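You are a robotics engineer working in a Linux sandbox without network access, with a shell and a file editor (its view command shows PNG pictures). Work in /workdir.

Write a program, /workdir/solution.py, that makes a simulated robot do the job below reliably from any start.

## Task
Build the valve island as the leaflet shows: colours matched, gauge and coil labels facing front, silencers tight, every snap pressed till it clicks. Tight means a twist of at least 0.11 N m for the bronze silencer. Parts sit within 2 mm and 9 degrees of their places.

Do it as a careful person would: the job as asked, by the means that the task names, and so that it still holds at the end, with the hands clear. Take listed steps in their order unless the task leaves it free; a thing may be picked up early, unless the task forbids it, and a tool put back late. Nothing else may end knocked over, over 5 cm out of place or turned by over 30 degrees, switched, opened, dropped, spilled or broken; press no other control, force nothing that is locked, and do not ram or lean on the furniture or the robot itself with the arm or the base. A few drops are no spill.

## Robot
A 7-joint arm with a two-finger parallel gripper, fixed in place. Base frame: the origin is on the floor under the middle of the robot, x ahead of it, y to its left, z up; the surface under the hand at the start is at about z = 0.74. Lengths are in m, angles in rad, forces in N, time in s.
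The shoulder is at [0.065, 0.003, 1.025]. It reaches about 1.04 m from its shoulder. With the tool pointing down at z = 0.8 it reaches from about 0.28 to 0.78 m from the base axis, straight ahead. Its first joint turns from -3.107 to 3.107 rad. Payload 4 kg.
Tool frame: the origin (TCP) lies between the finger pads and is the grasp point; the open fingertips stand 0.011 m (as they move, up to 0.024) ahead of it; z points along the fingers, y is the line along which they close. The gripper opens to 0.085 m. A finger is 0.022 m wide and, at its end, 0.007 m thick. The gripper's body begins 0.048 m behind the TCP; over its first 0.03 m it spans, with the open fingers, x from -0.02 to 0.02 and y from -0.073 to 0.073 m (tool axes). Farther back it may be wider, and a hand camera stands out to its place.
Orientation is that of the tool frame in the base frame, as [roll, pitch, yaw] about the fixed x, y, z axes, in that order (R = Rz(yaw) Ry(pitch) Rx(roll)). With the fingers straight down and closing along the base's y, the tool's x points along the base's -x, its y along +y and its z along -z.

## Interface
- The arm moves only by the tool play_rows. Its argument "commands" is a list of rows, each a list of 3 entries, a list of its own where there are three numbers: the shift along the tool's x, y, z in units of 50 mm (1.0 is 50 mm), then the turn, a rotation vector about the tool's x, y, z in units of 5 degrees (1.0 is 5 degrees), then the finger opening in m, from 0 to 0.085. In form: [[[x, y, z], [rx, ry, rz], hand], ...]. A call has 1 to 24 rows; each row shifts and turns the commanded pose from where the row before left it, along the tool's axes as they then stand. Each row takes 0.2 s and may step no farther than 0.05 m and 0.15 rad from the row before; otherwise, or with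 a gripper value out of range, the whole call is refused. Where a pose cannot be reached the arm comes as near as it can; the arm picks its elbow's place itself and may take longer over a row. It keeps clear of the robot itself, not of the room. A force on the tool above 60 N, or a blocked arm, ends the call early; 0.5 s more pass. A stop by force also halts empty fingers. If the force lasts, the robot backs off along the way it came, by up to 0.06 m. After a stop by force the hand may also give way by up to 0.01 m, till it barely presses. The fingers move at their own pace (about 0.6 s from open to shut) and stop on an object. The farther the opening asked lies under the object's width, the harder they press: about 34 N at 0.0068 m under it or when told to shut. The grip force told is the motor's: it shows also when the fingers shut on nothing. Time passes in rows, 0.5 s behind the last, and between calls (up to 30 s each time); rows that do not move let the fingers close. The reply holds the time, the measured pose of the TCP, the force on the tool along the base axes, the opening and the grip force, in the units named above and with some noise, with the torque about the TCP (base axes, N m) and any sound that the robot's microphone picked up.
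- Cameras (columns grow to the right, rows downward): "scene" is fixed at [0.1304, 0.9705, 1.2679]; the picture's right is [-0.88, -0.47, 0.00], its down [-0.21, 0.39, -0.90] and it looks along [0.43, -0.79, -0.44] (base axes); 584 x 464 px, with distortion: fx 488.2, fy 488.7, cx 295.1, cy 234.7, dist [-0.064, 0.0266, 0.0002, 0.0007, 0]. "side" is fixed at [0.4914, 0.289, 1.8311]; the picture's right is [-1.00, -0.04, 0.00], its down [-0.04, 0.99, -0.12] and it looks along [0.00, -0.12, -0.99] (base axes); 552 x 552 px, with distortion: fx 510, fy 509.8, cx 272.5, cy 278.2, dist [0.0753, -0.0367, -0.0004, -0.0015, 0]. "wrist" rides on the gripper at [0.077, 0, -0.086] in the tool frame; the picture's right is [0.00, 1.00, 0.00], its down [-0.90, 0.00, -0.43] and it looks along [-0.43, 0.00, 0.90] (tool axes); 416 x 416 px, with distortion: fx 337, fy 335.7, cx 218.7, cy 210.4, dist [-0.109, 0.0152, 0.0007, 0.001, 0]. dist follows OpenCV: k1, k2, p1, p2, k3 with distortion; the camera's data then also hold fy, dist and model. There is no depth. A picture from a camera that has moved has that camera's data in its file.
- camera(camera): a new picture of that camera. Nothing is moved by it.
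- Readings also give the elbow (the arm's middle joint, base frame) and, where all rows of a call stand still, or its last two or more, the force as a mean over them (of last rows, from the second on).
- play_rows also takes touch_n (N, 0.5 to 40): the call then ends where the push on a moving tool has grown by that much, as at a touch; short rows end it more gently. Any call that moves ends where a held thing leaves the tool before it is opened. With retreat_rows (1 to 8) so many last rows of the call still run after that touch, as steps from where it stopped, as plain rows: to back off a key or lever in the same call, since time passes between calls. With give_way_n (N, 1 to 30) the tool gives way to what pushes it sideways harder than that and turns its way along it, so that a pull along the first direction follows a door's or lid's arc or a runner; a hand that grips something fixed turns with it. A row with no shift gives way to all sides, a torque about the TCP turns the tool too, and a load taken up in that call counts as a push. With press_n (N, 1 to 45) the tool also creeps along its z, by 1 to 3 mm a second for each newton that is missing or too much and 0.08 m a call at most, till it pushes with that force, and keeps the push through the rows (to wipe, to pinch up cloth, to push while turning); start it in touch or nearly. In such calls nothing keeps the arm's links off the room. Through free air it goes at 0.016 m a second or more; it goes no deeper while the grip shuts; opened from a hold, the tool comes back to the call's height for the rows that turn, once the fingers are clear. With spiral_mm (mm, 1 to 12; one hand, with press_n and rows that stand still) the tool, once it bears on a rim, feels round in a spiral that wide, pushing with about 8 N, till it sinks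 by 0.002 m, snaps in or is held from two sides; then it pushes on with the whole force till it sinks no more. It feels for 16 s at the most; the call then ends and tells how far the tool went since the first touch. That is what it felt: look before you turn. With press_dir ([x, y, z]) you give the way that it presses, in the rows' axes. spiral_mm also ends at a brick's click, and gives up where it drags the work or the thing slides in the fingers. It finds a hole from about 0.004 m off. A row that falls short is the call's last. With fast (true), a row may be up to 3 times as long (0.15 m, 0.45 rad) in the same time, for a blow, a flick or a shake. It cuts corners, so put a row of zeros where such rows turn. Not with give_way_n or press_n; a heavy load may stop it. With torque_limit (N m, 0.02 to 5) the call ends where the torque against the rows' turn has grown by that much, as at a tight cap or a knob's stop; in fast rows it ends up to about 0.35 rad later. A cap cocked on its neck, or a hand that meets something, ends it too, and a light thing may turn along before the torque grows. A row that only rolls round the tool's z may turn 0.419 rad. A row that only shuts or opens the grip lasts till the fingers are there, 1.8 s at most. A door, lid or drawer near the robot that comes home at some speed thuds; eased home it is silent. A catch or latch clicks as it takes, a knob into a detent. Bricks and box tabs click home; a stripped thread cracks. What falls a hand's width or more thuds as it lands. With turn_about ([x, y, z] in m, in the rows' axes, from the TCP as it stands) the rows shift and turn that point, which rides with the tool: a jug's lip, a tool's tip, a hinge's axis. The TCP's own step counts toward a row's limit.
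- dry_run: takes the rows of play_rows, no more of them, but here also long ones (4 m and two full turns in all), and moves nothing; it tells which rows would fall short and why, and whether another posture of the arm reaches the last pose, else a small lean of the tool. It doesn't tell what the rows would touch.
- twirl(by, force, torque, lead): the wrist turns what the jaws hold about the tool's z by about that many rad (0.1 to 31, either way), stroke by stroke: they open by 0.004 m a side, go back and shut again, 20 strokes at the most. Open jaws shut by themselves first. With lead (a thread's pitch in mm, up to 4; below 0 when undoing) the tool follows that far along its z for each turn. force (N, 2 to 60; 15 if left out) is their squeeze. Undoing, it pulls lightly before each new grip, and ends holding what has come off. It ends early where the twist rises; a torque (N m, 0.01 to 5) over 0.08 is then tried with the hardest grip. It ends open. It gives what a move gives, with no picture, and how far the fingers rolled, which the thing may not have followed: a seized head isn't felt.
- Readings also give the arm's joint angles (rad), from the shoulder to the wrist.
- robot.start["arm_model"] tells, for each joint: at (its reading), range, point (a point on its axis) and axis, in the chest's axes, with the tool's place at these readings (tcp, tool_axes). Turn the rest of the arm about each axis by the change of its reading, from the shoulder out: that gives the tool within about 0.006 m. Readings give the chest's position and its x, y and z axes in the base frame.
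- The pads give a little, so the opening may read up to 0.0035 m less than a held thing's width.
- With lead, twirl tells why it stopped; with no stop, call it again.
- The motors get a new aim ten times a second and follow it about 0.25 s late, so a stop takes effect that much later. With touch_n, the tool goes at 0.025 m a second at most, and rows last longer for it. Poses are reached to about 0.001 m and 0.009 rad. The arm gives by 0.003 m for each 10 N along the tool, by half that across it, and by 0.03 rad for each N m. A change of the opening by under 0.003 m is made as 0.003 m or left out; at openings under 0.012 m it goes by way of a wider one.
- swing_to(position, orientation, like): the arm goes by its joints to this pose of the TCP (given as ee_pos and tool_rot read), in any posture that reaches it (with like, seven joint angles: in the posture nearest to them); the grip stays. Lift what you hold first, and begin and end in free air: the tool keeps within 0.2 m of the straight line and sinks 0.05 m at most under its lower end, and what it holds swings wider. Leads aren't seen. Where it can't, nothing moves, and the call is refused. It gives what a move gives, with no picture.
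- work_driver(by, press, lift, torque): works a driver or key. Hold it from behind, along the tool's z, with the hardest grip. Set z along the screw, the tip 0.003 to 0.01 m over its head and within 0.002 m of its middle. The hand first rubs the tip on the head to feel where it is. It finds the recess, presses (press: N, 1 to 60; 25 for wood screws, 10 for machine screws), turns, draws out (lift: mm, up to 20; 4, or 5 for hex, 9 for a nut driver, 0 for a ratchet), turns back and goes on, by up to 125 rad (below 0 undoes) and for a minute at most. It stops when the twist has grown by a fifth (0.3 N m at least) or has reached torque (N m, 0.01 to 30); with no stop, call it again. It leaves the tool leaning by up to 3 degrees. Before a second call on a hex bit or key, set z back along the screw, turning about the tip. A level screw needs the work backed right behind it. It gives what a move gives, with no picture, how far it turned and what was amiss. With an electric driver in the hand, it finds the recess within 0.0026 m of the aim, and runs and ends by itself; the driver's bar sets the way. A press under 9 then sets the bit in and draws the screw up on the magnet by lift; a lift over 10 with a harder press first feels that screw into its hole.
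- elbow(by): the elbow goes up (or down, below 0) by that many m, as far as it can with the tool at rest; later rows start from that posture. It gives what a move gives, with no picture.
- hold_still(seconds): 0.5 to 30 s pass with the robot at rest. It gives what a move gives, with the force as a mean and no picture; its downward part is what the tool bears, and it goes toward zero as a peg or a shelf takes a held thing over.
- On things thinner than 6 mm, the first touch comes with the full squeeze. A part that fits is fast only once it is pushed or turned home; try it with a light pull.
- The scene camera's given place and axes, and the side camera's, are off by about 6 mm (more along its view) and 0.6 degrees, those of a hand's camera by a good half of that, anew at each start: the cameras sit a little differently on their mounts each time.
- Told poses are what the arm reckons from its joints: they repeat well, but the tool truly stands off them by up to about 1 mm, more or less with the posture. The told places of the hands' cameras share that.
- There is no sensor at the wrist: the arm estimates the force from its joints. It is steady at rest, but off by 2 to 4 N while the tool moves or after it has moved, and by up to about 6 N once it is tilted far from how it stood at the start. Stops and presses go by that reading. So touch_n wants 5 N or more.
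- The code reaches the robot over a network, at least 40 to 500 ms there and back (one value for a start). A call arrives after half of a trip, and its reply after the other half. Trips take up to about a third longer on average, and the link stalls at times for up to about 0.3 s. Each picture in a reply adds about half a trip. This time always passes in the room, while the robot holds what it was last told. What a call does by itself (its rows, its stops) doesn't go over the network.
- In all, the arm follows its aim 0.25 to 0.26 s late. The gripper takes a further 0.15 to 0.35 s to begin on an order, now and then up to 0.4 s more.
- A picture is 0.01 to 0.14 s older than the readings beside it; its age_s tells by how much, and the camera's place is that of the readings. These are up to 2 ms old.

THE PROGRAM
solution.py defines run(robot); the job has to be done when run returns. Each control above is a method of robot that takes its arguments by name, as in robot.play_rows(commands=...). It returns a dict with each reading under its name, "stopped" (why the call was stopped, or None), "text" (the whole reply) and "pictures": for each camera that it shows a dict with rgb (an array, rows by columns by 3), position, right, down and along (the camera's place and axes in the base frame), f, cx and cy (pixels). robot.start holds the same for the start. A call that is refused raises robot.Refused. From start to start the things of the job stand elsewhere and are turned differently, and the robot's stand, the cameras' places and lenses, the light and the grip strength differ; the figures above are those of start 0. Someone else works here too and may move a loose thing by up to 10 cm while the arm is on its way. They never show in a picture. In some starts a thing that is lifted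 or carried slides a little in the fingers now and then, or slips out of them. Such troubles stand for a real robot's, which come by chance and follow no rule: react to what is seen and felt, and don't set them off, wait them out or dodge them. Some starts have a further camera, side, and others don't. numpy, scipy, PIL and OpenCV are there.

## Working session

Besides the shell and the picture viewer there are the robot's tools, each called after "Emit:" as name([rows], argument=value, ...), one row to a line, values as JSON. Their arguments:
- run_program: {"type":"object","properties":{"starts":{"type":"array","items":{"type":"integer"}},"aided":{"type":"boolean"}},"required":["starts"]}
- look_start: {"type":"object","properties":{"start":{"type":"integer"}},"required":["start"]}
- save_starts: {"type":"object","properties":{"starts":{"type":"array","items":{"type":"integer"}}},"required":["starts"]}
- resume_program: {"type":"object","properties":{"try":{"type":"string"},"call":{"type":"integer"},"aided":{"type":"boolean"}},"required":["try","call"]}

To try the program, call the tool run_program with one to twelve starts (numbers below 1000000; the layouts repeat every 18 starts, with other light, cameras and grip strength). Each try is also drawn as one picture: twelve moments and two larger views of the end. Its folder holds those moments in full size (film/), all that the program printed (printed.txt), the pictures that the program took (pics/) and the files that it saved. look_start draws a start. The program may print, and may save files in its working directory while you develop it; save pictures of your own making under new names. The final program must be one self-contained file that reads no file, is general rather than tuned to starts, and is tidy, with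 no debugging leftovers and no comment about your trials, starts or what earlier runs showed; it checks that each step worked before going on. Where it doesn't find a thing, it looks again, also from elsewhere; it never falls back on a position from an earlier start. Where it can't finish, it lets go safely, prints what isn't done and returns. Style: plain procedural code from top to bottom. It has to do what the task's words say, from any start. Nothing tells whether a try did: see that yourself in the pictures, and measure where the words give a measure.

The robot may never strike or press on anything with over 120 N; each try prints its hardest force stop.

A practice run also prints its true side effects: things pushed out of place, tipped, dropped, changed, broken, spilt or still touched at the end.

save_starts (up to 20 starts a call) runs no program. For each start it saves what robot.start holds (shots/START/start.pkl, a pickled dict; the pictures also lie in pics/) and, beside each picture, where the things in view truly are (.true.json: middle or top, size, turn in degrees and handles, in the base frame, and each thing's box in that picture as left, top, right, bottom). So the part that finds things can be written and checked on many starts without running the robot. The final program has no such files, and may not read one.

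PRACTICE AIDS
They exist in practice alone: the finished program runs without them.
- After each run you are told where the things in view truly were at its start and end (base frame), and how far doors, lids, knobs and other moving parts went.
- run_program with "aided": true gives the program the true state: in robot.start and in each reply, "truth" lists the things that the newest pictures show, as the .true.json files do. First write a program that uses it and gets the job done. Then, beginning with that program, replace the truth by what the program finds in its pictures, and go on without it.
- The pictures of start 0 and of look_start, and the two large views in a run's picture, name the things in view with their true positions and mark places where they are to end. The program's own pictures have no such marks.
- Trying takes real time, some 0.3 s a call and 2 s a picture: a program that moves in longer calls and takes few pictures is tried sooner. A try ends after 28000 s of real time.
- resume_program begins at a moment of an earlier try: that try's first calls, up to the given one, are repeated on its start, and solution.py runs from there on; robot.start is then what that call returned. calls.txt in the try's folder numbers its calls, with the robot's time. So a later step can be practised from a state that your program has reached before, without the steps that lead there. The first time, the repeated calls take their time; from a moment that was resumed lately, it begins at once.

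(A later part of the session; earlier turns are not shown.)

```bash
cd /workdir && grep -h -A3 "  spiral" runs/025_*/log.txt | grep "spiral\|grip\|fed" | sed 's/F \[[^]]*\]//; s/{.*}//; s/w 0.0[0-9]* \[.*//' | cut -c1-90 | tr '\n' ' ' | sed 's/\[[0-9]*s v[0-9]*\] *spiral/\nspiral/g; s/\[[0-9]*s v[0-9]*\]//g' | tr -s ' '; echo; grep -c MISS runs/025_*/log.txt; sed -n '/== push-in/,$p' runs/025_start20015/log.txt | grep -v "eased\|changed by\|detour" | cut -c1-190 | head -30
```

```text
spiral [-1.2 -3.7 2.6] w 64.0 31.6 stop grip 1.25 [-0.2 0.1 0.1] [0.1 0.4 0. ] fed [-0.4 -3.3 2.5] tilt 2.0 limit 8.5 
spiral [-2.8 1.5 1.5] w 28.1 30.6 stop grip 1.28 [-0.1 0. -0. ] [ 0. 0.1 -0.1] fed [-2.1 1.5 1.4] tilt 1.0 limit 8.5 
spiral [-1.9 3.3 0.6] w 24.0 31.0 stop grip 0.97 [ 0. -0. 0.] [ 0.1 0. -0.1] fed [-0.8 3.2 0.6] tilt 1.7 limit 35.0 
spiral [1.5 1.9 0.4] w 24.0 28.3 stop grip 1.1 [0. 0.1 0. ] [ 0. -0. -0.] fed [1.3 1.6 0.4] tilt 0.6 limit 35.0 
spiral [0.5 2. 0.5] w 16.8 31.6 stop grip 1.44 [-0. 0. -0.] [ 0. -0. -0.] fed [0.4 2.1 0.5] tilt 0.3 limit 7.5 
spiral [-2.2 2.3 0.3] w 16.8 27.5 stop grip 1.42 [-2.1 -0. 2.3] [ 0. 0. -0.] fed [-3.9 2.2 -2.1] tilt 1.1 limit 7.5 
spiral [ 3.3 -0.8 4.5] w 19.9 27.5 stop grip 1.04 [-0.3 0.1 -0.2] [-0. 0.1 -0. ] fed [ 3.2 -0.8 4.6] tilt 0.6 limit 8.0 
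spiral [ 0.6 -0.8 1. ] w 40.0 26.8 stop grip 1.38 [-0.1 0. 0. ] [-0. -0.2 0. ] fed [ 2.3 -0.8 1.1] tilt 2.1 limit 17.0 
spiral [ 1.7 -2.3 1.1] w 28.1 29.6 stop grip 1.35 [-0.1 -0. 0.1] [0. 0.2 0. ] fed [ 2.1 -2.4 1. ] tilt 1.2 limit 8.5 
spiral [-0.1 3.4 1.9] w 64.0 28.1 stop grip 0.87 [-0.1 0. -0.2] [ 0. -0.1 -0.1] fed [-0.2 3.3 2.1] tilt 0.3 limit 8.5 
spiral [ 0.2 -3.4 1.2] w 28.1 27.4 stop grip 1.21 [-0.1 -0. 0. ] [ 0. 0.3 -0.1] fed [ 0.6 -3.3 1.1] tilt 0.5 limit 8.5 
spiral [-1.5 2.9 0.2] w 16.8 29.8 stop grip 1.4 [-1.8 -0. 2.1] [0. 0. 0.] fed [-3. 2.7 -2. ] tilt 0.9 limit 7.5 
spiral [3. 2. 5.] w 20.0 25.9 stop grip 0.95 [-0.2 -0.1 -0.2] [0.1 0.1 0. ] fed [3. 2.2 5.1] tilt 0.5 limit 8.0 
spiral [-0.2 4.2 5.7] w 18.8 26.8 stop grip 0.94 [-0.2 -0.1 -0.1] [-0. 0.2 -0. ] fed [-0.4 4. 5.6] tilt 0.2 limit 17.0 
spiral [-1.5 3.7 1.5] w 39.6 24.9 stop grip 1.38 [-0.1 -0.1 0.1] [-0. -0.1 0. ] fed [-0.4 3. 1.4] tilt 1.7 limit 17.0 
spiral [-1.1 1.9 -0.2] w 28.0 29.3 stop grip 1.41 [-0. 0. -0.1] [ 0. -0.1 0. ] fed [-0.7 1.9 -0.2] tilt 0.7 limit 8.5 
spiral [1.3 2.1 1.5] w 64.0 29.6 stop grip 1.19 [-0.1 0.1 0.1] [0.2 0.4 0.1] fed [1.6 2.2 1.6] tilt 0.8 limit 8.5 
spiral [-2.5 -2.3 0.4] w 23.9 28.6 stop grip 1.15 [0.1 0. 0.1] [-0. -0. -0.] fed [-1.5 -2. 0.3] tilt 1.5 limit 35.0 
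spiral [-1.8 -2.6 0.4] w 16.8 26.9 stop grip 1.35 [-2.2 0.1 2.8] [ 0. 0. -0.] fed [-3.7 -2.8 -2.4] tilt 0.5 limit 7.5 
spiral [-2.6 -2.2 0. ] w 16.8 23.3 stop grip 1.6 [-0.2 0.1 -0.1] [ 0. -0. 0.] fed [-2.3 -1.9 0.1] tilt 1.4 limit 7.5 
spiral [-1.2 -2.1 0.1] w 16.4 27.3 stop grip 1.37 [-2.3 0. 2.9] [ 0. -0. 0.] fed [-3.2 -2.1 -2.8] tilt 0.5 limit 7.5 
spiral [ 1.7 -2.5 5.6] w 19.6 28.3 stop grip 1.12 [0.2 0.1 0.2] [-0. -0.2 -0. ] fed [ 2.6 -2.6 5.6] tilt 0.8 limit 8.0 
spiral [-2.5 2.5 5.4] w 20.0 25.5 stop grip 1.23 [-0.1 0.1 -0.1] [0. 0. 0.] fed [-2.5 1.8 5.5] tilt 0.9 limit 8.0 
spiral [-1.9 3.3 0.7] w 39.6 24.6 stop grip 1.28 [-0.1 0. 0. ] [-0. -0.1 0. ] fed [-0.6 2.5 0.8] tilt 1.9 limit 17.0 
spiral [-3.7 0.1 0.5] w 64.0 32.6 stop grip 1.51 [-0.2 0. 0.1] [0. 0.2 0. ] fed [-3. -0.1 0.5] tilt 1.9 limit 8.5 
spiral [-2.9 -1. 2. ] w 64.0 33.1 stop grip 1.18 [-0.1 0.1 0. ] [ 0. 0.1 -0. ] fed [-2.2 -1. 2. ] tilt 1.9 limit 8.5 
spiral [-1.8 -2.4 1.7] w 64.0 33.0 stop grip 1.13 [-0. 0.1 0. ] [-0.1 0.1 0.2] fed [-0.8 -2.2 1.7] tilt 1.8 limit 8.5 
spiral [-3.3 -2. 0.7] w 24.1 32.8 stop grip 1.12 [0. 0.1 0. ] [ 0. -0. 0.] fed [-2.4 -1.7 0.6] tilt 1.5 limit 35.0 
spiral [-2.6 -0.5 12.4] w 24.1 33.3 stop grip 1.13 [ 0. 0. -0.] [-0. 0.1 0. ] fed [-2.2 -1. 12.9] tilt 0.9 limit 35.0 
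spiral [1.8 3.2 0.6] w 16.8 31.7 stop grip 1.35 [-1.8 -0. 1.9] [-0. 0.1 -0. ] fed [ 0.1 2.5 -1.3] tilt 0.5 limit 7.5 
spiral [-0.4 3.2 5. ] w 19.6 29.0 stop grip 1.11 [-0. 0. -0.] [0.1 0. 0. ] fed [-0.6 2.8 5.1] tilt 0.4 limit 8.0 
spiral [-9. -1.4 15.2] w 18.9 30.2 grip 1.12 [-2.4 0. -1.4] [ 0. 0.1 -0.1] fed [-10.3 -2.2 17.9] tilt 0.2 limit 13.0 
spiral [-2.5 -3.1 14.8] w 18.9 31.2 grip 0.56 [-2.5 -0.1 -1.2] [-0. 13.3 0.1] grip 0.51 [-1.1 -0. -2. ] [ 0. 8.6 -0.1] 
spiral [-2.6 1.9 1.3] w 39.5 28.9 stop grip 1.41 [-0. 0.1 -0.1] [ 0. -0. -0.] fed [-1.7 1.2 1.4] tilt 1.2 limit 17.0 
spiral [-0.4 2.3 1.1] w 64.1 39.5 stop grip 1.19 [-0.1 0.2 0.2] [-0.1 0.1 0.1] fed [0.1 2.1 1. ] tilt 0.6 limit 8.5 
spiral [0.6 1.6 1.3] w 64.1 39.7 stop grip 1.05 [-0.1 0.2 0.1] [-0.1 0.3 0.1] fed [1.1 1.7 1.2] tilt 1.0 limit 8.5 
spiral [-3. -0.5 0.2] w 23.9 38.4 stop grip 1.02 [0.1 0.2 0.1] [ 0. -0. 0.] fed [-2.5 -0.6 0.1] tilt 0.3 limit 35.0 
spiral [-2.4 -0.6 0.2] w 16.7 37.3 stop grip 1.27 [-2.3 0. 2.8] [0. 0.1 0. ] fed [-4.4 -1.3 -2.7] tilt 0.6 limit 7.5 
spiral [2.6 3.5 1.5] w 18.7 41.0 stop grip 0.89 [0.3 0.2 0.2] [ 0.1 -0.3 0.1] fed [2.8 4.4 2.3] tilt 1.4 limit 17.0 
spiral [ 1.9 -2.9 1.2] w 39.6 34.2 stop grip 1.21 [-0.2 0.1 0. ] [ 0. -0.1 -0. ] fed [ 2.3 -2.5 1.2] tilt 0.9 limit 17.0 
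runs/025_start20000/log.txt:9
runs/025_start20004/log.txt:9
runs/025_start20012/log.txt:11
runs/025_start20015/log.txt:9
runs/025_start662607/log.txt:9
[1161s v72] == push-in fitting
[1161s v72]   plan fitting [0.7281 0.1742 0.7489] cost 11.7 w18 tip [ 0.  6. 12.] h12 l-0 o30 -> (array([0.44, 0.29, 0.75]), array([ 0., -1.,  0.])) h-45 l-0 o30
[1169s v73]   plan fitting [0.7274 0.1742 0.7489] cost 11.4 w18 tip [ 0.  6. 12.] h12 l-0 o30 -> (array([0.44, 0.29, 0.75]), array([ 0., -1.,  0.])) h-45 l-0 o30
[1178s v73]     down [ 0.   0.6 -0.3] F [ 0. -2.  1.] w 30.8 0.0  
[1180s v73]     shut [ 0.1  0.3 -0.2] F [ 0. -2.  2.] w 18.9 33.5  
[1190s v73] DROP fitting [147.5064  16.3526  42.3281]
[1195s v73] TROUBLE push-in fitting it slipped out of the fingers 
[1199s v73] == push-in fitting
[1218s v76]   found fitting [0.5968 0.0523 0.7788] up [0.05 1.   0.02] yaw -30 e/c/s 0.74 0.80 1.00
[1218s v76]   plan fitting [0.5968 0.0523 0.7788] cost 8.1 w18 tip [ 0.  0. 12.] h60 l29 o30 -> home h-60 l-60 o30
[1229s v77]   plan fitting [0.5968 0.0521 0.7788] cost 7.8 w18 tip [ 0.  0. 12.] h61 l29 o30 -> home h-60 l-60 o30
[1236s v77]     down [-0.4  0.6  0.2] F [ 1. -2.  1.] w 30.4 0.0  
[1238s v77]     shut [-0.4  0.5  0.4] F [ 1. -2.  1.] w 18.9 30.5  
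[1247s v78]   grip 1.09 [ 0.   0.3 -0.1] [-0.1  0.1  0.1] w 0.0189 [ 1.09  1.    0.29 -0.25 -0.27  0.93  0.12 -0.06  0.77]
[1247s v78]   aim 0.84 [-0.3029 -0.507  -0.0035]
[1247s v78] MISS push-in fitting [0.8861 2.0817 0.    ]
[1252s v78]     before [ 0.1  0.2 21. ] F [ 1. -5.  0.] w 18.9 30.8  
[1254s v78]     touch [ 0.4 -0.1 17.1] F [ 1. -3.  1.] w 18.9 30.7  stop
[1255s v78]     bears [ 0.4 -0.2 17. ] F [ 0. -4.  5.] w 18.9 30.6  
[1272s v78]     spiral [-9.  -1.4 15.2] F [-0. -8.  9.] w 18.9 30.2 {'the tool went since the first touch': [-0.0093, -0.0013, -0.0023]} 
[1274s v79]   grip 1.12 [-2.4  0.  -1.4] [ 0.   0.1 -0.1] w 0.0189 [ 0.52  1.12  0.09 -0.21 -0.3   1.1  -0.27 -0.35  0.97]
[1274s v79]   fed [-10.3  -2.2  17.9] tilt 0.2 limit 13.0
[1278s v79]     pull [0.1 0.4 9.7] F [ 0. -4. -1.] w 18.9 30.3  
[1283s v80]   grip 1.17 [ 0.  0. -0.] [ 0.   0.  -0.1] w 0.0189 [ 1.17  1.1   0.08 -0.32 -0.36  1.02 -0.12  0.16  0.9 ]
[1283s v80]   aim 0.86 [-0.4919 -0.413  -0.0036]
[1292s v80]     before [-0.3  0.1 21.3] F [ 1. -4.  0.] w 18.9 30.7  
[1294s v80]     touch [-0.5  0.2 17.5] F [ 2. -3.  0.] w 18.9 30.4  stop
[1296s v80]     bears [-0.3  0.  17.4] F [ 0. -4.  8.] w 18.9 31.0  
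[1313s v80]     spiral [-2.5 -3.1 14.8] F [ 2. -5.  8.] w 18.9 31.2 {'the tool went since the first touch': [-0.0023, -0.003, -0.0026]} 
[1314s v81]   grip 0.56 [-2.5 -0.1 -1.2] [-0.  13.3  0.1] w 0.0189 [ 0.36  0.4   0.01 -0.17 -0.29  0.31 -0.09 -0.28  0.56]
```

```bash
cd /workdir && for s in 662607 20012 20000 20004; do echo "-- $s"; sed -n '/DROP/,/== gauge/p' runs/025_start$s/log.txt | grep "DROP\|found\|lost\|grip\|fed\|MISS" | sed 's/w 0.0[0-9]* \[.*//' | cut -c1-130; done
```

```text
-- 662607
[984s v63] DROP fitting [135.4553  24.1395  42.3262]
[1011s v66]   found fitting [0.6076 0.0102 0.7793] up [-0.2   0.98  0.  ] yaw -16 e/c/s 0.63 0.81 1.00
[1038s v68]   grip 1.01 [-0.6  0.4  2.1] [ 0.1 -0.2  0.1] 
[1038s v68] MISS push-in fitting [-0.3197 -2.8538  0.    ]
[1063s v69]   grip 0.89 [0.3 0.2 0.2] [ 0.1 -0.3  0.1] 
[1063s v69]   fed [2.8 4.4 2.3] tilt 1.4 limit 17.0
-- 20012
[996s v73] DROP fitting [143.6737  13.7602  42.3268]
[1021s v76]   found fitting [ 0.6434 -0.1907  0.7784] up [0.04 1.   0.03] yaw -51 e/c/s 0.71 0.80 1.00
[1050s v78]   grip 1.01 [0.1 0.1 0. ] [ 0. -0. -0.] 
[1050s v78] MISS push-in fitting [0.3984 2.1707 0.    ]
[1058s v78]   fed [ 0.3 -0.2 11.4] tilt 0.2 limit 13.0
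-- 20000
[1084s v72] DROP fitting [138.9786 -16.1585  42.3269]
[1110s v75]   found fitting [ 0.6212 -0.0356  0.779 ] up [-0.15  0.99  0.  ] yaw 48 e/c/s 0.66 0.79 1.00
[1136s v77]   grip 1.34 [-0.3  0.1 -0.2] [-0. -0. -0.] 
[1136s v77] MISS push-in fitting [ 1.1904 -1.9306  0.    ]
[1149s v77]   fed [-0.7  2.  11. ] tilt 0.4 limit 13.0
-- 20004
[1090s v75] DROP fitting [141.9334 -11.5444  42.3266]
[1116s v78]   found fitting [0.5736 0.0074 0.7781] up [-0.02  1.    0.01] yaw 79 e/c/s 0.55 0.74 1.00
[1144s v80]   grip 1.23 [-0.3  0.  -0.2] [0.  0.1 0. ] 
[1144s v80] MISS push-in fitting [ 1.499  -1.6825  0.    ]
[1159s v81]   grip 0.94 [-0.2 -0.1 -0.1] [-0.   0.2 -0. ] 
[1159s v81]   fed [-0.4  4.   5.6] tilt 0.2 limit 17.0
```

```bash
cd /workdir && ls && md5sum good_023_final.py solution.py && wc -l src/* && sed -n '/== push-in/,$p' runs/025_start20015/log.txt | cut -c1-220 | head -150
```

```text
body.py
build.py
cal9.pkl
camlib.py
dv.py
ed.py
ev.sh
geom.py
good_016.py
good_019.py
good_021.py
good_023_final.py
lg.sh
lib0.py
lib1.py
m1.py
m2.py
m3.py
mont.py
off.py
pics
pm.py
runs
shots
solution.py
src
start0
t_662.py
t_662b.py
t_662c.py
t_662d.py
t_det.py
t_fall.py
t_fit.py
t_fit2.py
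t_fit3.py
t_fit4.py
t_grip.py
t_grip2.py
t_grip3.py
t_lab.py
t_p2.py
t_paint.py
t_plan.py
t_plan2.py
t_rand.py
t_reach.py
t_rough.py
t_rv.py
t_worlds.py
v
4862d934415dc4faa3f4dc66edd991e2  good_023_final.py
e8665468e695070708a9be4f098266d6  solution.py
    25 src/a2_paint.py
    64 src/a_head.py
   112 src/b_solid.py
   116 src/c_kit.py
   145 src/d_vision.py
    30 src/dev.py
   161 src/e_arm.py
   520 src/f_world.py
   239 src/g_plan.py
   488 src/h_job.py
    20 src/x_drop.py
    97 src/x_exp.py
    27 src/x_far.py
    29 src/x_miss.py
    17 src/x_res.py
    30 src/x_run.py
  2120 total
[1161s v72] == push-in fitting
[1161s v72]   plan fitting [0.7281 0.1742 0.7489] cost 11.7 w18 tip [ 0.  6. 12.] h12 l-0 o30 -> (array([0.44, 0.29, 0.75]), array([ 0., -1.,  0.])) h-45 l-0 o30
[1169s v73]   plan fitting [0.7274 0.1742 0.7489] cost 11.4 w18 tip [ 0.  6. 12.] h12 l-0 o30 -> (array([0.44, 0.29, 0.75]), array([ 0., -1.,  0.])) h-45 l-0 o30
[1178s v73]     down [ 0.   0.6 -0.3] F [ 0. -2.  1.] w 30.8 0.0  
[1180s v73]     shut [ 0.1  0.3 -0.2] F [ 0. -2.  2.] w 18.9 33.5  
[1190s v73] DROP fitting [147.5064  16.3526  42.3281]
[1195s v73] TROUBLE push-in fitting it slipped out of the fingers 
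[1199s v73] == push-in fitting
[1218s v76]   found fitting [0.5968 0.0523 0.7788] up [0.05 1.   0.02] yaw -30 e/c/s 0.74 0.80 1.00
[1218s v76]   plan fitting [0.5968 0.0523 0.7788] cost 8.1 w18 tip [ 0.  0. 12.] h60 l29 o30 -> home h-60 l-60 o30
[1229s v77]   plan fitting [0.5968 0.0521 0.7788] cost 7.8 w18 tip [ 0.  0. 12.] h61 l29 o30 -> home h-60 l-60 o30
[1236s v77]     down [-0.4  0.6  0.2] F [ 1. -2.  1.] w 30.4 0.0  
[1238s v77]     shut [-0.4  0.5  0.4] F [ 1. -2.  1.] w 18.9 30.5  
[1247s v78]   grip 1.09 [ 0.   0.3 -0.1] [-0.1  0.1  0.1] w 0.0189 [ 1.09  1.    0.29 -0.25 -0.27  0.93  0.12 -0.06  0.77]
[1247s v78]   aim 0.84 [-0.3029 -0.507  -0.0035]
[1247s v78] MISS push-in fitting [0.8861 2.0817 0.    ]
[1252s v78]     before [ 0.1  0.2 21. ] F [ 1. -5.  0.] w 18.9 30.8  
[1254s v78]     touch [ 0.4 -0.1 17.1] F [ 1. -3.  1.] w 18.9 30.7  stop
[1255s v78]     bears [ 0.4 -0.2 17. ] F [ 0. -4.  5.] w 18.9 30.6  
[1272s v78]     spiral [-9.  -1.4 15.2] F [-0. -8.  9.] w 18.9 30.2 {'the tool went since the first touch': [-0.0093, -0.0013, -0.0023]} 
[1274s v79]   grip 1.12 [-2.4  0.  -1.4] [ 0.   0.1 -0.1] w 0.0189 [ 0.52  1.12  0.09 -0.21 -0.3   1.1  -0.27 -0.35  0.97]
[1274s v79]   fed [-10.3  -2.2  17.9] tilt 0.2 limit 13.0
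[1278s v79]     pull [0.1 0.4 9.7] F [ 0. -4. -1.] w 18.9 30.3  
[1283s v80]   grip 1.17 [ 0.  0. -0.] [ 0.   0.  -0.1] w 0.0189 [ 1.17  1.1   0.08 -0.32 -0.36  1.02 -0.12  0.16  0.9 ]
[1283s v80]   aim 0.86 [-0.4919 -0.413  -0.0036]
[1292s v80]     before [-0.3  0.1 21.3] F [ 1. -4.  0.] w 18.9 30.7  
[1294s v80]     touch [-0.5  0.2 17.5] F [ 2. -3.  0.] w 18.9 30.4  stop
[1296s v80]     bears [-0.3  0.  17.4] F [ 0. -4.  8.] w 18.9 31.0  
[1313s v80]     spiral [-2.5 -3.1 14.8] F [ 2. -5.  8.] w 18.9 31.2 {'the tool went since the first touch': [-0.0023, -0.003, -0.0026]} 
[1314s v81]   grip 0.56 [-2.5 -0.1 -1.2] [-0.  13.3  0.1] w 0.0189 [ 0.36  0.4   0.01 -0.17 -0.29  0.31 -0.09 -0.28  0.56]
[1319s v81]     pull [0.  0.7 9.7] F [-0. -3.  0.] w 18.9 30.8  
[1324s v82]   grip 0.51 [-1.1 -0.  -2. ] [ 0.   8.6 -0.1] w 0.0189 [ 0.34  0.41 -0.06 -0.32 -0.43  0.39 -0.22 -0.17  0.51]
[1324s v82]   detour
[1331s v83]   grip 0.4 [ 0.5  0.1 -1.2] [ 0.  0. -0.] w 0.0189 [ 0.36  0.4   0.4   0.27  0.06  0.28  0.19 -0.14  0.09]
[1339s v83]     set down [ 0.1 -0.1  2.7] F [-0. -1.  6.] w 18.9 30.4  
[1341s v83]     eased  F [ 1. -2.  1.] w 18.9 30.5  
[1342s v83] TROUBLE push-in fitting it had shifted in the fingers 
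[1347s v83] == gauge
[1347s v83]   plan gauge [ 0.716  -0.0309  0.7804] cost 2.0 w40 tip [ 0. -0. 22.] h-0 l-0 o52 -> home h-0 l-0 o47
[1352s v84]   plan gauge [ 0.7155 -0.0306  0.7804] cost 1.8 w40 tip [ 0. -0. 22.] h-0 l-0 o52 -> home h-0 l-0 o47
[1357s v84]     down [-0.4 -0.2 -0.4] F [ 1. -1.  2.] w 52.2 0.1  
[1359s v84]     shut [-0.3 -0.2  0.1] F [ 1. -2.  2.] w 39.5 29.0  
[1365s v85]   grip 1.46 [-0.1  0.1 -0. ] [ 0.  -0.1  0. ] w 0.0395 [ 1.46  1.4   1.36  0.27 -0.03  1.29  1.26  0.39  1.16]
[1365s v85]   aim 0.71 [0.022  0.0327 0.0004]
[1365s v85] MISS gauge [ 1.7519 -1.1487  0.    ]
[1375s v85]     before [-0.2 -0.1 21.2] F [ 1. -1. -0.] w 39.5 28.5  
[1377s v85]     touch [-0.2 -0.3 17. ] F [ 1. -2.  1.] w 39.5 28.2  stop
[1378s v85]     bears [-0.1 -0.2 17. ] F [-1. -2.  6.] w 39.5 29.0  
[1385s v85]    .  stopped in row 6: it sank and bears again, or is held from two sides; the commanded pose is now the measured one w 0.0395 [0.6064, 0.0548, 0.8155]
[1385s v85]     spiral [-2.6  1.9  1.3] F [ 1. -2.  1.] w 39.5 28.9 {'the tool went since the first touch': [-0.0026, 0.0023, -0.0156]} stop
[1386s v86]   grip 1.41 [-0.   0.1 -0.1] [ 0. -0. -0.] w 0.0395 [1.41 1.33 1.31 0.48 0.39 1.19 1.16 0.44 0.95]
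[1386s v86]   fed [-1.7  1.2  1.4] tilt 1.2 limit 17.0
[1389s v86]    . snap  w 0.0395 [0.6064, 0.0542, 0.8139]
[1389s v86]     press 21  F [ 2. -4. 21.] w 39.5 29.1  
[1391s v86]     eased  F [ 2. -6.  3.] w 39.5 28.9  
[1398s v87]   check e/c/s 0.80 0.98 0.99 [ 0.3 -0.3  1.1] [ 0.2  1.8 -0.3]
[1398s v87] == push-in fitting
[1417s v90]   found fitting [0.5809 0.0624 0.779 ] up [0.03 1.   0.03] yaw -27 e/c/s 0.62 0.51 1.00
[1417s v90]   plan fitting [0.5809 0.0624 0.779 ] cost 109.1 w18 tip [-1. -1. 16.] h20 l15 o36 -> (array([ 0.53, -0.09,  0.75]), array([0., 1., 0.])) h52 l15 o36
[1432s v91]   lost fitting [0.5811 0.0623 0.779 ] e/c/s 0.59 0.26 0.97
[1516s v105] TROUBLE push-in fitting it was not found 
[1520s v105] == push-in fitting
[1602s v119] TROUBLE push-in fitting it was not found 
[1605s v119] == push-in fitting
[1685s v133] TROUBLE push-in fitting it was not found 
[1688s v133] == push-in fitting
[1769s v147] TROUBLE push-in fitting it was not found 
[1773s v147] END ['push-in fitting']
```

```bash
cd /workdir && cat src/h_job.py
```

```text
# ---------------------------------------------------------------- looking

def look_at(target, turn=0.0, distance=0.28):
    """A picture of a place, with the hand turned aside by an angle if the arm allows it."""
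    tools = [tool_for_view(target, bearing_of(target) + t, lean * DEG, distance)
             for t in (turn, turn / 2, 0) for lean in (10, 25, 40)]
    travel(next((t for t in tools if in_reach(t)), tools[-1]))
    return take_view()


def survey_poses(shift=0.0):
    """Poses from which the camera sees the whole bench, beginning on the hand's side."""
    lanes = [0.41, 0.07, -0.27] if STATE["tool"][1, 3] > 0.07 else [-0.27, 0.07, 0.41]
    near = [tool_for_view(np.array([0.38, y + shift, STATE["bench"]]), 0, 0, 0.44) for y in lanes]
    far = [tool_for_view(np.array([0.68, y + shift, STATE["bench"]]), 0, 33 * DEG, 0.38) for y in lanes[::-1]]
    return [tool for tool in near + far if in_reach(tool)]


def look_over_rail(distance):
    """Close pictures of the rail from different sides."""
    front, views = turn_of(on_rail(0, 0, 0))[2] + 90 * DEG, []
    for x, heading, lean in [(-100, 70, 0), (-100, -10, 25), (0, 0, 0), (100, 10, 25), (100, -70, 0)]:
        tools = [tool_for_view(on_rail(k * x, 0, RAIL_TOP)[:3, 3], front + heading * DEG, lean * DEG, distance)
                 for k in (1, 0.5, 0, -0.5)]
        travel(next((t for t in tools if in_reach(t)), tools[-1]))
        views.append(take_view())
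    return views


def survey():
    """Finds the rail, measures the camera's place by it, and finds everything else."""
    rail, views, close = STATE["things"]["rail"], [], []
    swing_to_any(survey_poses())
    for shift, distance in [(0, 0.2), (0.12, 0.24), (-0.12, 0.22)]:
        for tool in survey_poses(shift):
            travel(tool)
            views.append(take_view())
        if find_rail(views):
            find_leaflet(views)
            close += look_over_rail(distance)
            if calibrate(close):
                break
    else:
        raise Trouble("the rail was not found")
    for view in views + close:
        view["pose"] = view["tool"] @ STATE["camera"]
        weigh_colours(view)
    refine(STATE["things"]["leaflet"], views, [rail], FLAT)
    update_world(views + close)


def search_for(thing):
    """Looks for a part: first round the place where it was last, then over the whole bench."""
    if thing["last"] is not None:
        place, views = np.array([*thing["last"][:2], STATE["bench"]]), []
        for turn, distance in [(0, 0.28), (70 * DEG, 0.3), (-70 * DEG, 0.3)]:
            views.append(look_at(place, turn, distance))
            update_world(list(views))
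            if thing["sure"]:
                return
        find_fallen(thing, views)
    for shift in (0, 0.15):
        views = []
        for tool in survey_poses(shift):
            if thing["sure"]:
                return
            travel(tool)
            views.append(take_view())
            update_world(views[-1:])
        if not thing["sure"]:
            find_fallen(thing, views)
    if not thing["sure"]:
        raise Trouble("it was not found")


def look_at_label(thing):
    """A picture of a part's label, as square on as the arm can take it; None if the label faces the bench."""
    label = thing["pose"] @ LABELS[thing["kind"]][0]
    tools = [tool_for_view(label[:3, 3], heading * DEG, lean * DEG, 0.2)
             for heading in range(-180, 180, 20) for lean in (-20, 0, 25, 55)]
    tools = [tool for tool in tools if in_reach(tool) and (tool @ STATE["camera"])[:3, 2] @ label[:3, 2] < -0.35]
    if not tools:
        return None
    travel(min(tools, key=lambda tool: (tool @ STATE["camera"])[:3, 2] @ label[:3, 2] + 0.05 * abs(heading_of(tool))))
    return take_view()


def look_in_seat(thing, at, height):
    """Draws the hand back and looks how a part stands in its seat; returns whether it is at most some mm over its place."""
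    kind = KINDS[thing["kind"]]
    travel(STATE["tool"])
    views = [take_view()]
    for turn in (50 * DEG, -50 * DEG, None):
        trials = [assess(thing, raised(at, h * MM), views, SEATED) for h in np.arange(0, kind["entry"] + 1, 4)]
        best = max(trials, key=lambda t: t["merit"])
        for trial in [t for t in trials if is_convincing(t) and t["merit"] > best["merit"] - 0.2]:
            off = inverse(at) @ trial["pose"]
            angle = np.arccos(min(1, off[2, 2])) if kind["round"] else np.linalg.norm(turn_of(off))
            if np.linalg.norm(off[:2, 3]) < 2 * MM and off[2, 3] < (height + 2) * MM and angle < 7 * DEG:
                dev_check(dict(thing, pose=at), trial)  #DEV
                thing["pose"] = raised(at, np.clip(off[2, 3], 0, height * MM))
                return True
        log("  not seated:")  #DEV
        dev_check(dict(thing, pose=at), best)  #DEV
        if turn:
            views = views[-1:] + [look_at(middle_of(best), turn, 0.18)]
    if not is_convincing(best):
        lose(thing, fallen=True)
        raise Trouble("it is not in its seat")
    thing["pose"] = best["pose"]
    return False


# ---------------------------------------------------------------- handling

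SIDEWAYS_PUSH, TIGHT, THREAD_PITCH = 14, 0.17, 1.3


def make_room(thing):
    """Moves the loose part that lies nearest to a part out of the way."""
    loose = [t for t in neighbours(thing, 0.06) if not t["fixed"] and t["kind"] not in ("holder", "silencer", "gauge")]
    if not loose:
        raise Trouble("the fingers have no room to take it")
    gaps = [np.linalg.norm(middle_of(t) - middle_of(thing)) - t["shape"]["radius"] + 0.02 * len(t["misses"]) for t in loose]
    other = loose[np.argmin(gaps)]
    plan = approach(other, None)
    take_hold(other, plan)
    set_down(plan["to"], plan["release"])


def approach(thing, seat):
    """Brings the hand over a part and looks once more; returns a plan that fits the newest picture."""
    plan = None
    for _ in range(6):
        if thing["pose"] is None:
            search_for(thing)
        plan = plan or plan_move(thing, seat)
        if plan:
            dev_plan(thing, plan)  #DEV
            travel(plan["from"] @ plan["grasp"])
        views = [take_view() if plan else look_at(middle_of(thing))]
        update_world(views)
        if thing["seen_at"] != STATE["pictures"]:
            thing["misses"].append(STATE["tool"])
            if thing["pose"] is not None:
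                lose(thing)
            plan = None
            continue
        tell_from_twins(thing, views)
        if thing["unread"] and not read_label(thing, views[0]):
            view = look_at_label(thing)
            thing["unread"] = view is None or not read_label(thing, view)
        else:
            thing["unread"] = False
        plan = plan_move(thing, seat)
        if plan is None and seat is None:
            break
        if plan is None:
            make_room(thing)
            continue
        tool = plan["from"] @ plan["grasp"]
        shift, turn = (tool - STATE["tool"])[:2, 3], turn_of(inverse(tool) @ STATE["tool"])
        if np.linalg.norm(shift) < 0.015 and np.linalg.norm(turn) < 0.2:
            dev_plan(thing, plan)  #DEV
            return plan
    thing["misses"].append(STATE["tool"])
    raise Trouble("no way to take it was found")


def line_up(tool):
    """Moves the tool, at its present height, to straight above a pose."""
    move(raised(tool, STATE["tool"][2, 3] - tool[2, 3]), step=0.01)


def take_hold(thing, plan):
    """Lowers the open fingers round a part and shuts them; their width tells whether they have it."""
    tool = plan["from"] @ plan["grasp"]
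    STATE["opening"] = min(plan["opening"], FULL_OPENING)
    line_up(tool)
    if lower_to(tool) > 3 * MM:
        thing["misses"].append(tool)
        raise Trouble("the fingers met something on the way down")
    tell("down", tool)  #DEV
    set_fingers(plan["width"] - 10 * MM)
    tell("shut", tool)  #DEV
    if not plan["width"] - 5 * MM < STATE["width"] < plan["widest"]:
        thing["misses"].append(tool)
        set_fingers(plan["opening"])
        raise Trouble("the fingers did not shut on it")
    left_over = (inverse(STATE["tool"]) @ tool)[:3, 3] * [1, 0, 1]
    thing.update(in_hand=pose(left_over) @ inverse(plan["grasp"]), width=plan["width"], pose=None, sure=False,
                 taken=(plan["from"], plan["opening"]))
    STATE["held"] = thing


def resists_pull():
    """Whether the held part stays where it is under a light pull."""
    before = STATE["tool"]
    move(raised(before, 10 * MM), step=2 * MM, touch_n=8)
    tell("pull", before)  #DEV
    return (STATE["tool"] - before)[2, 3] < 3 * MM


def let_go(at, opening):
    """Takes the push off the held part, which is now at a pose, and opens the fingers."""
    press_down(2, 3)
    tell("eased")  #DEV
    STATE["held"].update(pose=at, sure=True)
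    STATE["held"] = None
    set_fingers(opening)


def check_grip(view):
    """Measures in a picture how the held part sits in the fingers; returns whether it was found there.

    The stranger a slide, the better it has to fit."""
    thing, tool, trials = STATE["held"], view["tool"], []
    still = [0.2 * MM] * 3 + [0.005] * 3
    sunk = [0.2 * MM, 0.2 * MM, 3 * MM] + [0.005] * 3
    slid = [2 * MM, 0.3 * MM, 3 * MM, 0.005, 0.02, 0.005]
    turned = [2 * MM, 0.3 * MM, 3 * MM, 0.005, 0.1, 0.005]
    cases = [(0, 0, still, 0), (2, 0, sunk, 0.08), (7, 0, sunk, 0.1), (14, 0, sunk, 0.15), (22, 0, sunk, 0.2),
             (0, 0, slid, 0.22), (8, 0, slid, 0.25), (3, 15, turned, 0.35), (3, -15, turned, 0.35)]
    for drop, turn, spread, doubt in cases:
        guess = raised(tool @ pose(turn=[0, turn * DEG, 0]) @ thing["in_hand"], -drop * MM)
        trial = dict(thing, pose=guess, shadowed=True)
        reaches = (2.5, 1.5) if spread is still else (10, 6, 4, 2.5, 1.5)
        edges = refine(trial, [view], known(), spread, None if spread is sunk else tool, reaches)
        trials.append((edges + 0.6 * colour_match(trial, [view], known())[0] - doubt, trial))
    merit, trial = max(trials, key=lambda t: t[0])
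    dev_grip(thing, trial, view, merit, [t[0] for t in trials])  #DEV
    if merit > 0.6:
        thing["in_hand"] = inverse(tool) @ trial["pose"]
    return merit > 0.6


def set_down(at, opening):
    """Sets the held part down at a pose on the bench or in a holder."""
    thing = STATE["held"]
    travel(at @ inverse(thing["in_hand"]))
    view = take_view()
    check_grip(view)
    tool = at @ inverse(thing["in_hand"])
    line_up(tool)
    lower_to(raised(tool, 8 * MM))
    lower_to(raised(tool, -3 * MM), 6, 2 * MM)
    sink(5)
    tell("set down", tool)  #DEV
    let_go(at, opening)


def aim_at(seat, at, view):
    """The seat's pose as the camera sees it from here, which takes out the small errors of the arm."""
    support = dict(seat["on"])
    held = dict(STATE["held"], pose=view["tool"] @ STATE["held"]["in_hand"])
    edges = refine(support, [view], known(support) + [held], [1 * MM] * 2 + [1e-5] * 4, reaches=(4, 2.5, 1.5))
    shift = (support["pose"] - seat["on"]["pose"])[:3, 3]
    log("  aim", round(edges, 2), shift / MM)  #DEV
    return pose(shift) @ at if edges > 0.5 else at


def feed_in(thing, at):
    """Lowers the held part into its seat; returns whether it has entered.

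    Where it meets a rim it feels round. That can turn it in the fingers, so a picture then tells how it stands."""
    kind, tool = KINDS[thing["kind"]], at @ inverse(thing["in_hand"])
    before = raised(tool, (kind["entry"] + 4) * MM)
    line_up(tool)
    if lower_to(before) < 2 * MM:
        move_exactly(before)
        tell("before", tool)  #DEV
        lower_to(raised(tool, -3 * MM), 6, 3 * MM)
    tell("touch", tool)  #DEV
    sink(7)
    tell("bears", tool)  #DEV
    limit = max((kind["entry"] + kind["sits"]) / 2, kind["entry"] - 4) * MM
    if (STATE["tool"] - tool)[2, 3] > limit:
        if "sank" in str(press_down(10, slant=0, spiral_mm=5)["stopped"]):
            limit = kind["entry"] * MM
        tell("spiral", tool)  #DEV
        if not check_grip(take_view()):
            return False
    part = STATE["tool"] @ thing["in_hand"]
    log("  fed", ((part - at)[:3, 3] / MM).round(1), "tilt", round(np.arccos(min(1, part[2, 2])) / DEG, 1), "limit", limit / MM)  #DEV
    return -4 * MM < (part - at)[2, 3] < limit and part[2, 2] > np.cos(10 * DEG)


def push_home(forces):
    """Pushes harder and harder until it clicks."""
    clicks = STATE["clicks"]
    for force in forces:
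        if STATE["clicks"] == clicks:
            press_down(force)
            tell(f"press {force}")  #DEV


def put_in(seat, plan):
    """Feeds the held part into its seat and pushes it; returns whether it clicked.

    A part that is not seen in the fingers where it should be is put back to be taken anew, except in the last tries."""
    thing, clicks = STATE["held"], STATE["clicks"]
    forces = KINDS[thing["kind"]]["push"] if plan["home"] else ()
    for _ in range(3):
        travel(plan["to"] @ inverse(thing["in_hand"]))
        view = take_view()
        if not check_grip(view) and seat["tries"] < TRIES - 1:
            thing["misses"].append(plan["from"] @ plan["grasp"])
            set_down(*thing["taken"])
            lose(thing, fallen=True)
            raise Trouble("it had shifted in the fingers")
        if feed_in(thing, aim_at(seat, plan["to"], view)) or STATE["clicks"] > clicks:
            if STATE["clicks"] == clicks:
                push_home(forces if view["tool"][2, 2] < -np.cos(33 * DEG) else np.minimum(forces[:1], SIDEWAYS_PUSH))
            let_go(plan["to"], plan["release"])
            return STATE["clicks"] > clicks
        press_down(2, 3)
        if resists_pull():
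            let_go(plan["to"], plan["release"])
            return False
    raise Trouble("it did not go into its seat")


def best_from_above(thing, point, width, leans=(0, 15)):
    """The least awkward pose of the hand with its fingertips at a point."""
    maps = [height_map(margin, thing) for _, margin, _ in FITS]
    tools = [tool_pose(point, heading * DEG, lean * DEG) @ pose([0, 0, -tip_reach(width)])
             for heading in range(-135, 136, 15) for lean in leans]
    return min(tools, key=lambda tool: tool_cost(tool, width, maps)[0] + (not in_reach(tool)))


def press_from_above(thing):
    """Presses on a part with shut fingertips; returns whether it clicked."""
    kind, clicks = KINDS[thing["kind"]], STATE["clicks"]
    tool = best_from_above(thing, carry_points(thing["pose"], np.array(kind["crown"]) * MM), 0)
    travel(tool)
    set_fingers(0)
    line_up(tool)
    if lower_to(raised(tool, -2 * MM), 6, 3 * MM) < 9 * MM:
        sink(7)
        tell("fingertips", tool)  #DEV
        push_home((20, 32, 44))
        press_down(2, 3)
    return STATE["clicks"] > clicks


def screw_tight(thing):
    """Screws a silencer that stands on its thread down until the twist has risen; returns whether it has."""
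    tool = best_from_above(thing, carry_points(thing["pose"], [0, 0, 24 * MM]), 0.02, [0])
    travel(tool)
    STATE["opening"] = 0.03
    line_up(tool)
    if lower_to(tool) > 3 * MM:
        return False
    move_exactly(tool)
    for _ in range(3):
        reply = take_reading(STATE["robot"].twirl(by=20, torque=TIGHT, lead=THREAD_PITCH))
        tell("twirl", tool)  #DEV
        if "torque asked" in str(reply["stopped"]):
            return True
    return False


# ---------------------------------------------------------------- the job

NOMINAL_BENCH, TRIES = 0.74, 6


def leaflet_steps():
    """The seats of all parts, step by step."""
    things = STATE["things"]

    def seat(name, kind, paint, x, y, z, on="rail"):
        return {"name": name, "kind": kind, "paint": paint, "place": (x, y, z), "on": things[on], "part": None, "tries": 0}

    deck = RAIL_TOP + DECK
    return [[seat("blanking plate", "plate", "black", STATIONS["black"], 0, RAIL_TOP)]
            + [seat(f"{c} valve", "valve", c, STATIONS[c], 0, RAIL_TOP) for c in COLOURS],
            [seat(f"coil on the {c} valve", "coil", "black", STATIONS[c], POST_Y, deck, f"{c} valve") for c in COLOURS],
            [seat(f"{c} cap", "cap", c, STATIONS[c], POST_Y, deck + COIL_HEIGHT, f"{c} valve") for c in COLOURS],
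            [seat(f"{side} silencer", "silencer", "bronze", *port, RAIL_TOP)
             for side, port in zip(("back", "front"), EXHAUST_PORTS)],
            [seat("push-in fitting", "fitting", "white", *FITTING_PORT, RAIL_TOP),
             seat("gauge", "gauge", "black", *GAUGE_PORT, RAIL_TOP)]]


def choose_part(seat):
    """The loose part for a seat: one that is at the seat already or lost, else the nearest that has made least trouble."""
    def rating(thing):
        if thing["pose"] is None:
            return len(thing["misses"]) - 0.5
        away = np.linalg.norm((thing["pose"] - on_rail(*seat["place"]))[:3, 3])
        return -1 if away < 0.04 else away + len(thing["misses"])

    return min((t for t in STATE["things"].values()
                if (t["kind"], t["paint"]) == (seat["kind"], seat["paint"]) and not t["fixed"]), key=rating)


def bring_to_seat(thing, seat):
    """Takes a part to its seat, by way of stops on the bench where it has to be turned over; returns whether it is fast."""
    at = on_rail(*seat["place"])
    for _ in range(6):
        plan = approach(thing, at)
        take_hold(thing, plan)
        if np.linalg.norm((plan["from"] - at)[:3, 3]) < 8 * MM and resists_pull():
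            let_go(plan["to"] if plan["home"] else at, plan["opening"])
            return True
        if plan["home"]:
            return put_in(seat, plan)
        if np.allclose(plan["to"][:3, 3], at[:3, 3]):
            put_in(seat, plan)
        else:
            set_down(plan["to"], plan["release"])
        if not plan["steady"]:
            lose(thing, fallen=True)
    raise Trouble("it could not be turned upright")


def fill_seat(seat):
    """Mounts a part in a seat, makes it fast and checks it."""
    thing = choose_part(seat)
    kind = KINDS[thing["kind"]]
    fast = bring_to_seat(thing, seat)
    at = thing["pose"]
    if thing["kind"] == "silencer":
        if not (look_in_seat(thing, at, kind["sits"]) and screw_tight(thing)):
            raise Trouble("it did not screw tight")
    elif kind["push"] and not fast:
        look_in_seat(thing, at, kind["sits"])
        if np.linalg.norm((thing["pose"] - at)[:2, 3]) > 3.5 * MM or not press_from_above(thing):
            raise Trouble("it did not click")
    if not look_in_seat(thing, at, 0):
        raise Trouble("it does not sit right down")
    thing["fixed"], seat["part"] = True, thing


def make_safe():
    """Puts a held part back where it was taken, or else down where the hand is, and lifts the hand clear."""
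    for put_back in (True, True, False):
        try:
            if STATE["held"] and put_back:
                set_down(*STATE["held"]["taken"])
            if STATE["held"]:
                lower_to(placed(STATE["tool"], [*STATE["tool"][:2, 3], STATE["bench"]]), 6)
                let_go(STATE["tool"] @ STATE["held"]["in_hand"], STATE["width"] + 8 * MM)
            travel(STATE["tool"])
            return
        except Exception as trouble:
            print(f"While getting clear: {trouble}.")
            log("make_safe", trouble)  #DEV


def build_island(steps):
    """Fills the seats step by step; a step that cannot be finished ends the work."""
    seats = sum(steps, [])
    while True:
        step = next((step for step in steps if not all(s["part"] for s in step)), [])
        seat = min((s for s in step if not s["part"]), key=lambda s: s["tries"] // 2, default=None)
        if seat is None or seat["tries"] == TRIES:
            return
        seat["tries"], pops = seat["tries"] + 1, STATE["pops"]
        try:
            log("==", seat["name"])  #DEV
            fill_seat(seat)
        except Exception as trouble:
            log("TROUBLE", seat["name"], trouble, "" if isinstance(trouble, Trouble) else __import__("traceback").format_exc())  #DEV
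            print(f"{seat['name'].capitalize()}: {trouble}.")
            make_safe()
        for below in [s for s in seats if s["part"] is seat["on"] and STATE["pops"] > pops]:
            print(f"{below['name'].capitalize()}: it came loose.")
            below["part"]["fixed"], below["part"] = False, None


def run(robot):
    STATE.update(robot=robot, opening=FULL_OPENING, camera=CAMERA_ON_TOOL, bench=NOMINAL_BENCH, things=list_things(),
                 held=None, clicks=0, pops=0, pictures=0)
    take_reading(robot.start)
    measure_arm(robot.start)
    steps = leaflet_steps()
    try:
        survey()
        build_island(steps)
        move(raised(STATE["tool"], 0.08))
    except Exception as trouble:
        print(f"Stopped: {trouble}.")
        make_safe()
    undone = [seat["name"] for seat in sum(steps, []) if not seat["part"]]
    print(f"Not done: {', '.join(undone)}." if undone else "The valve island is built.")
    log("END", undone)  #DEV
```

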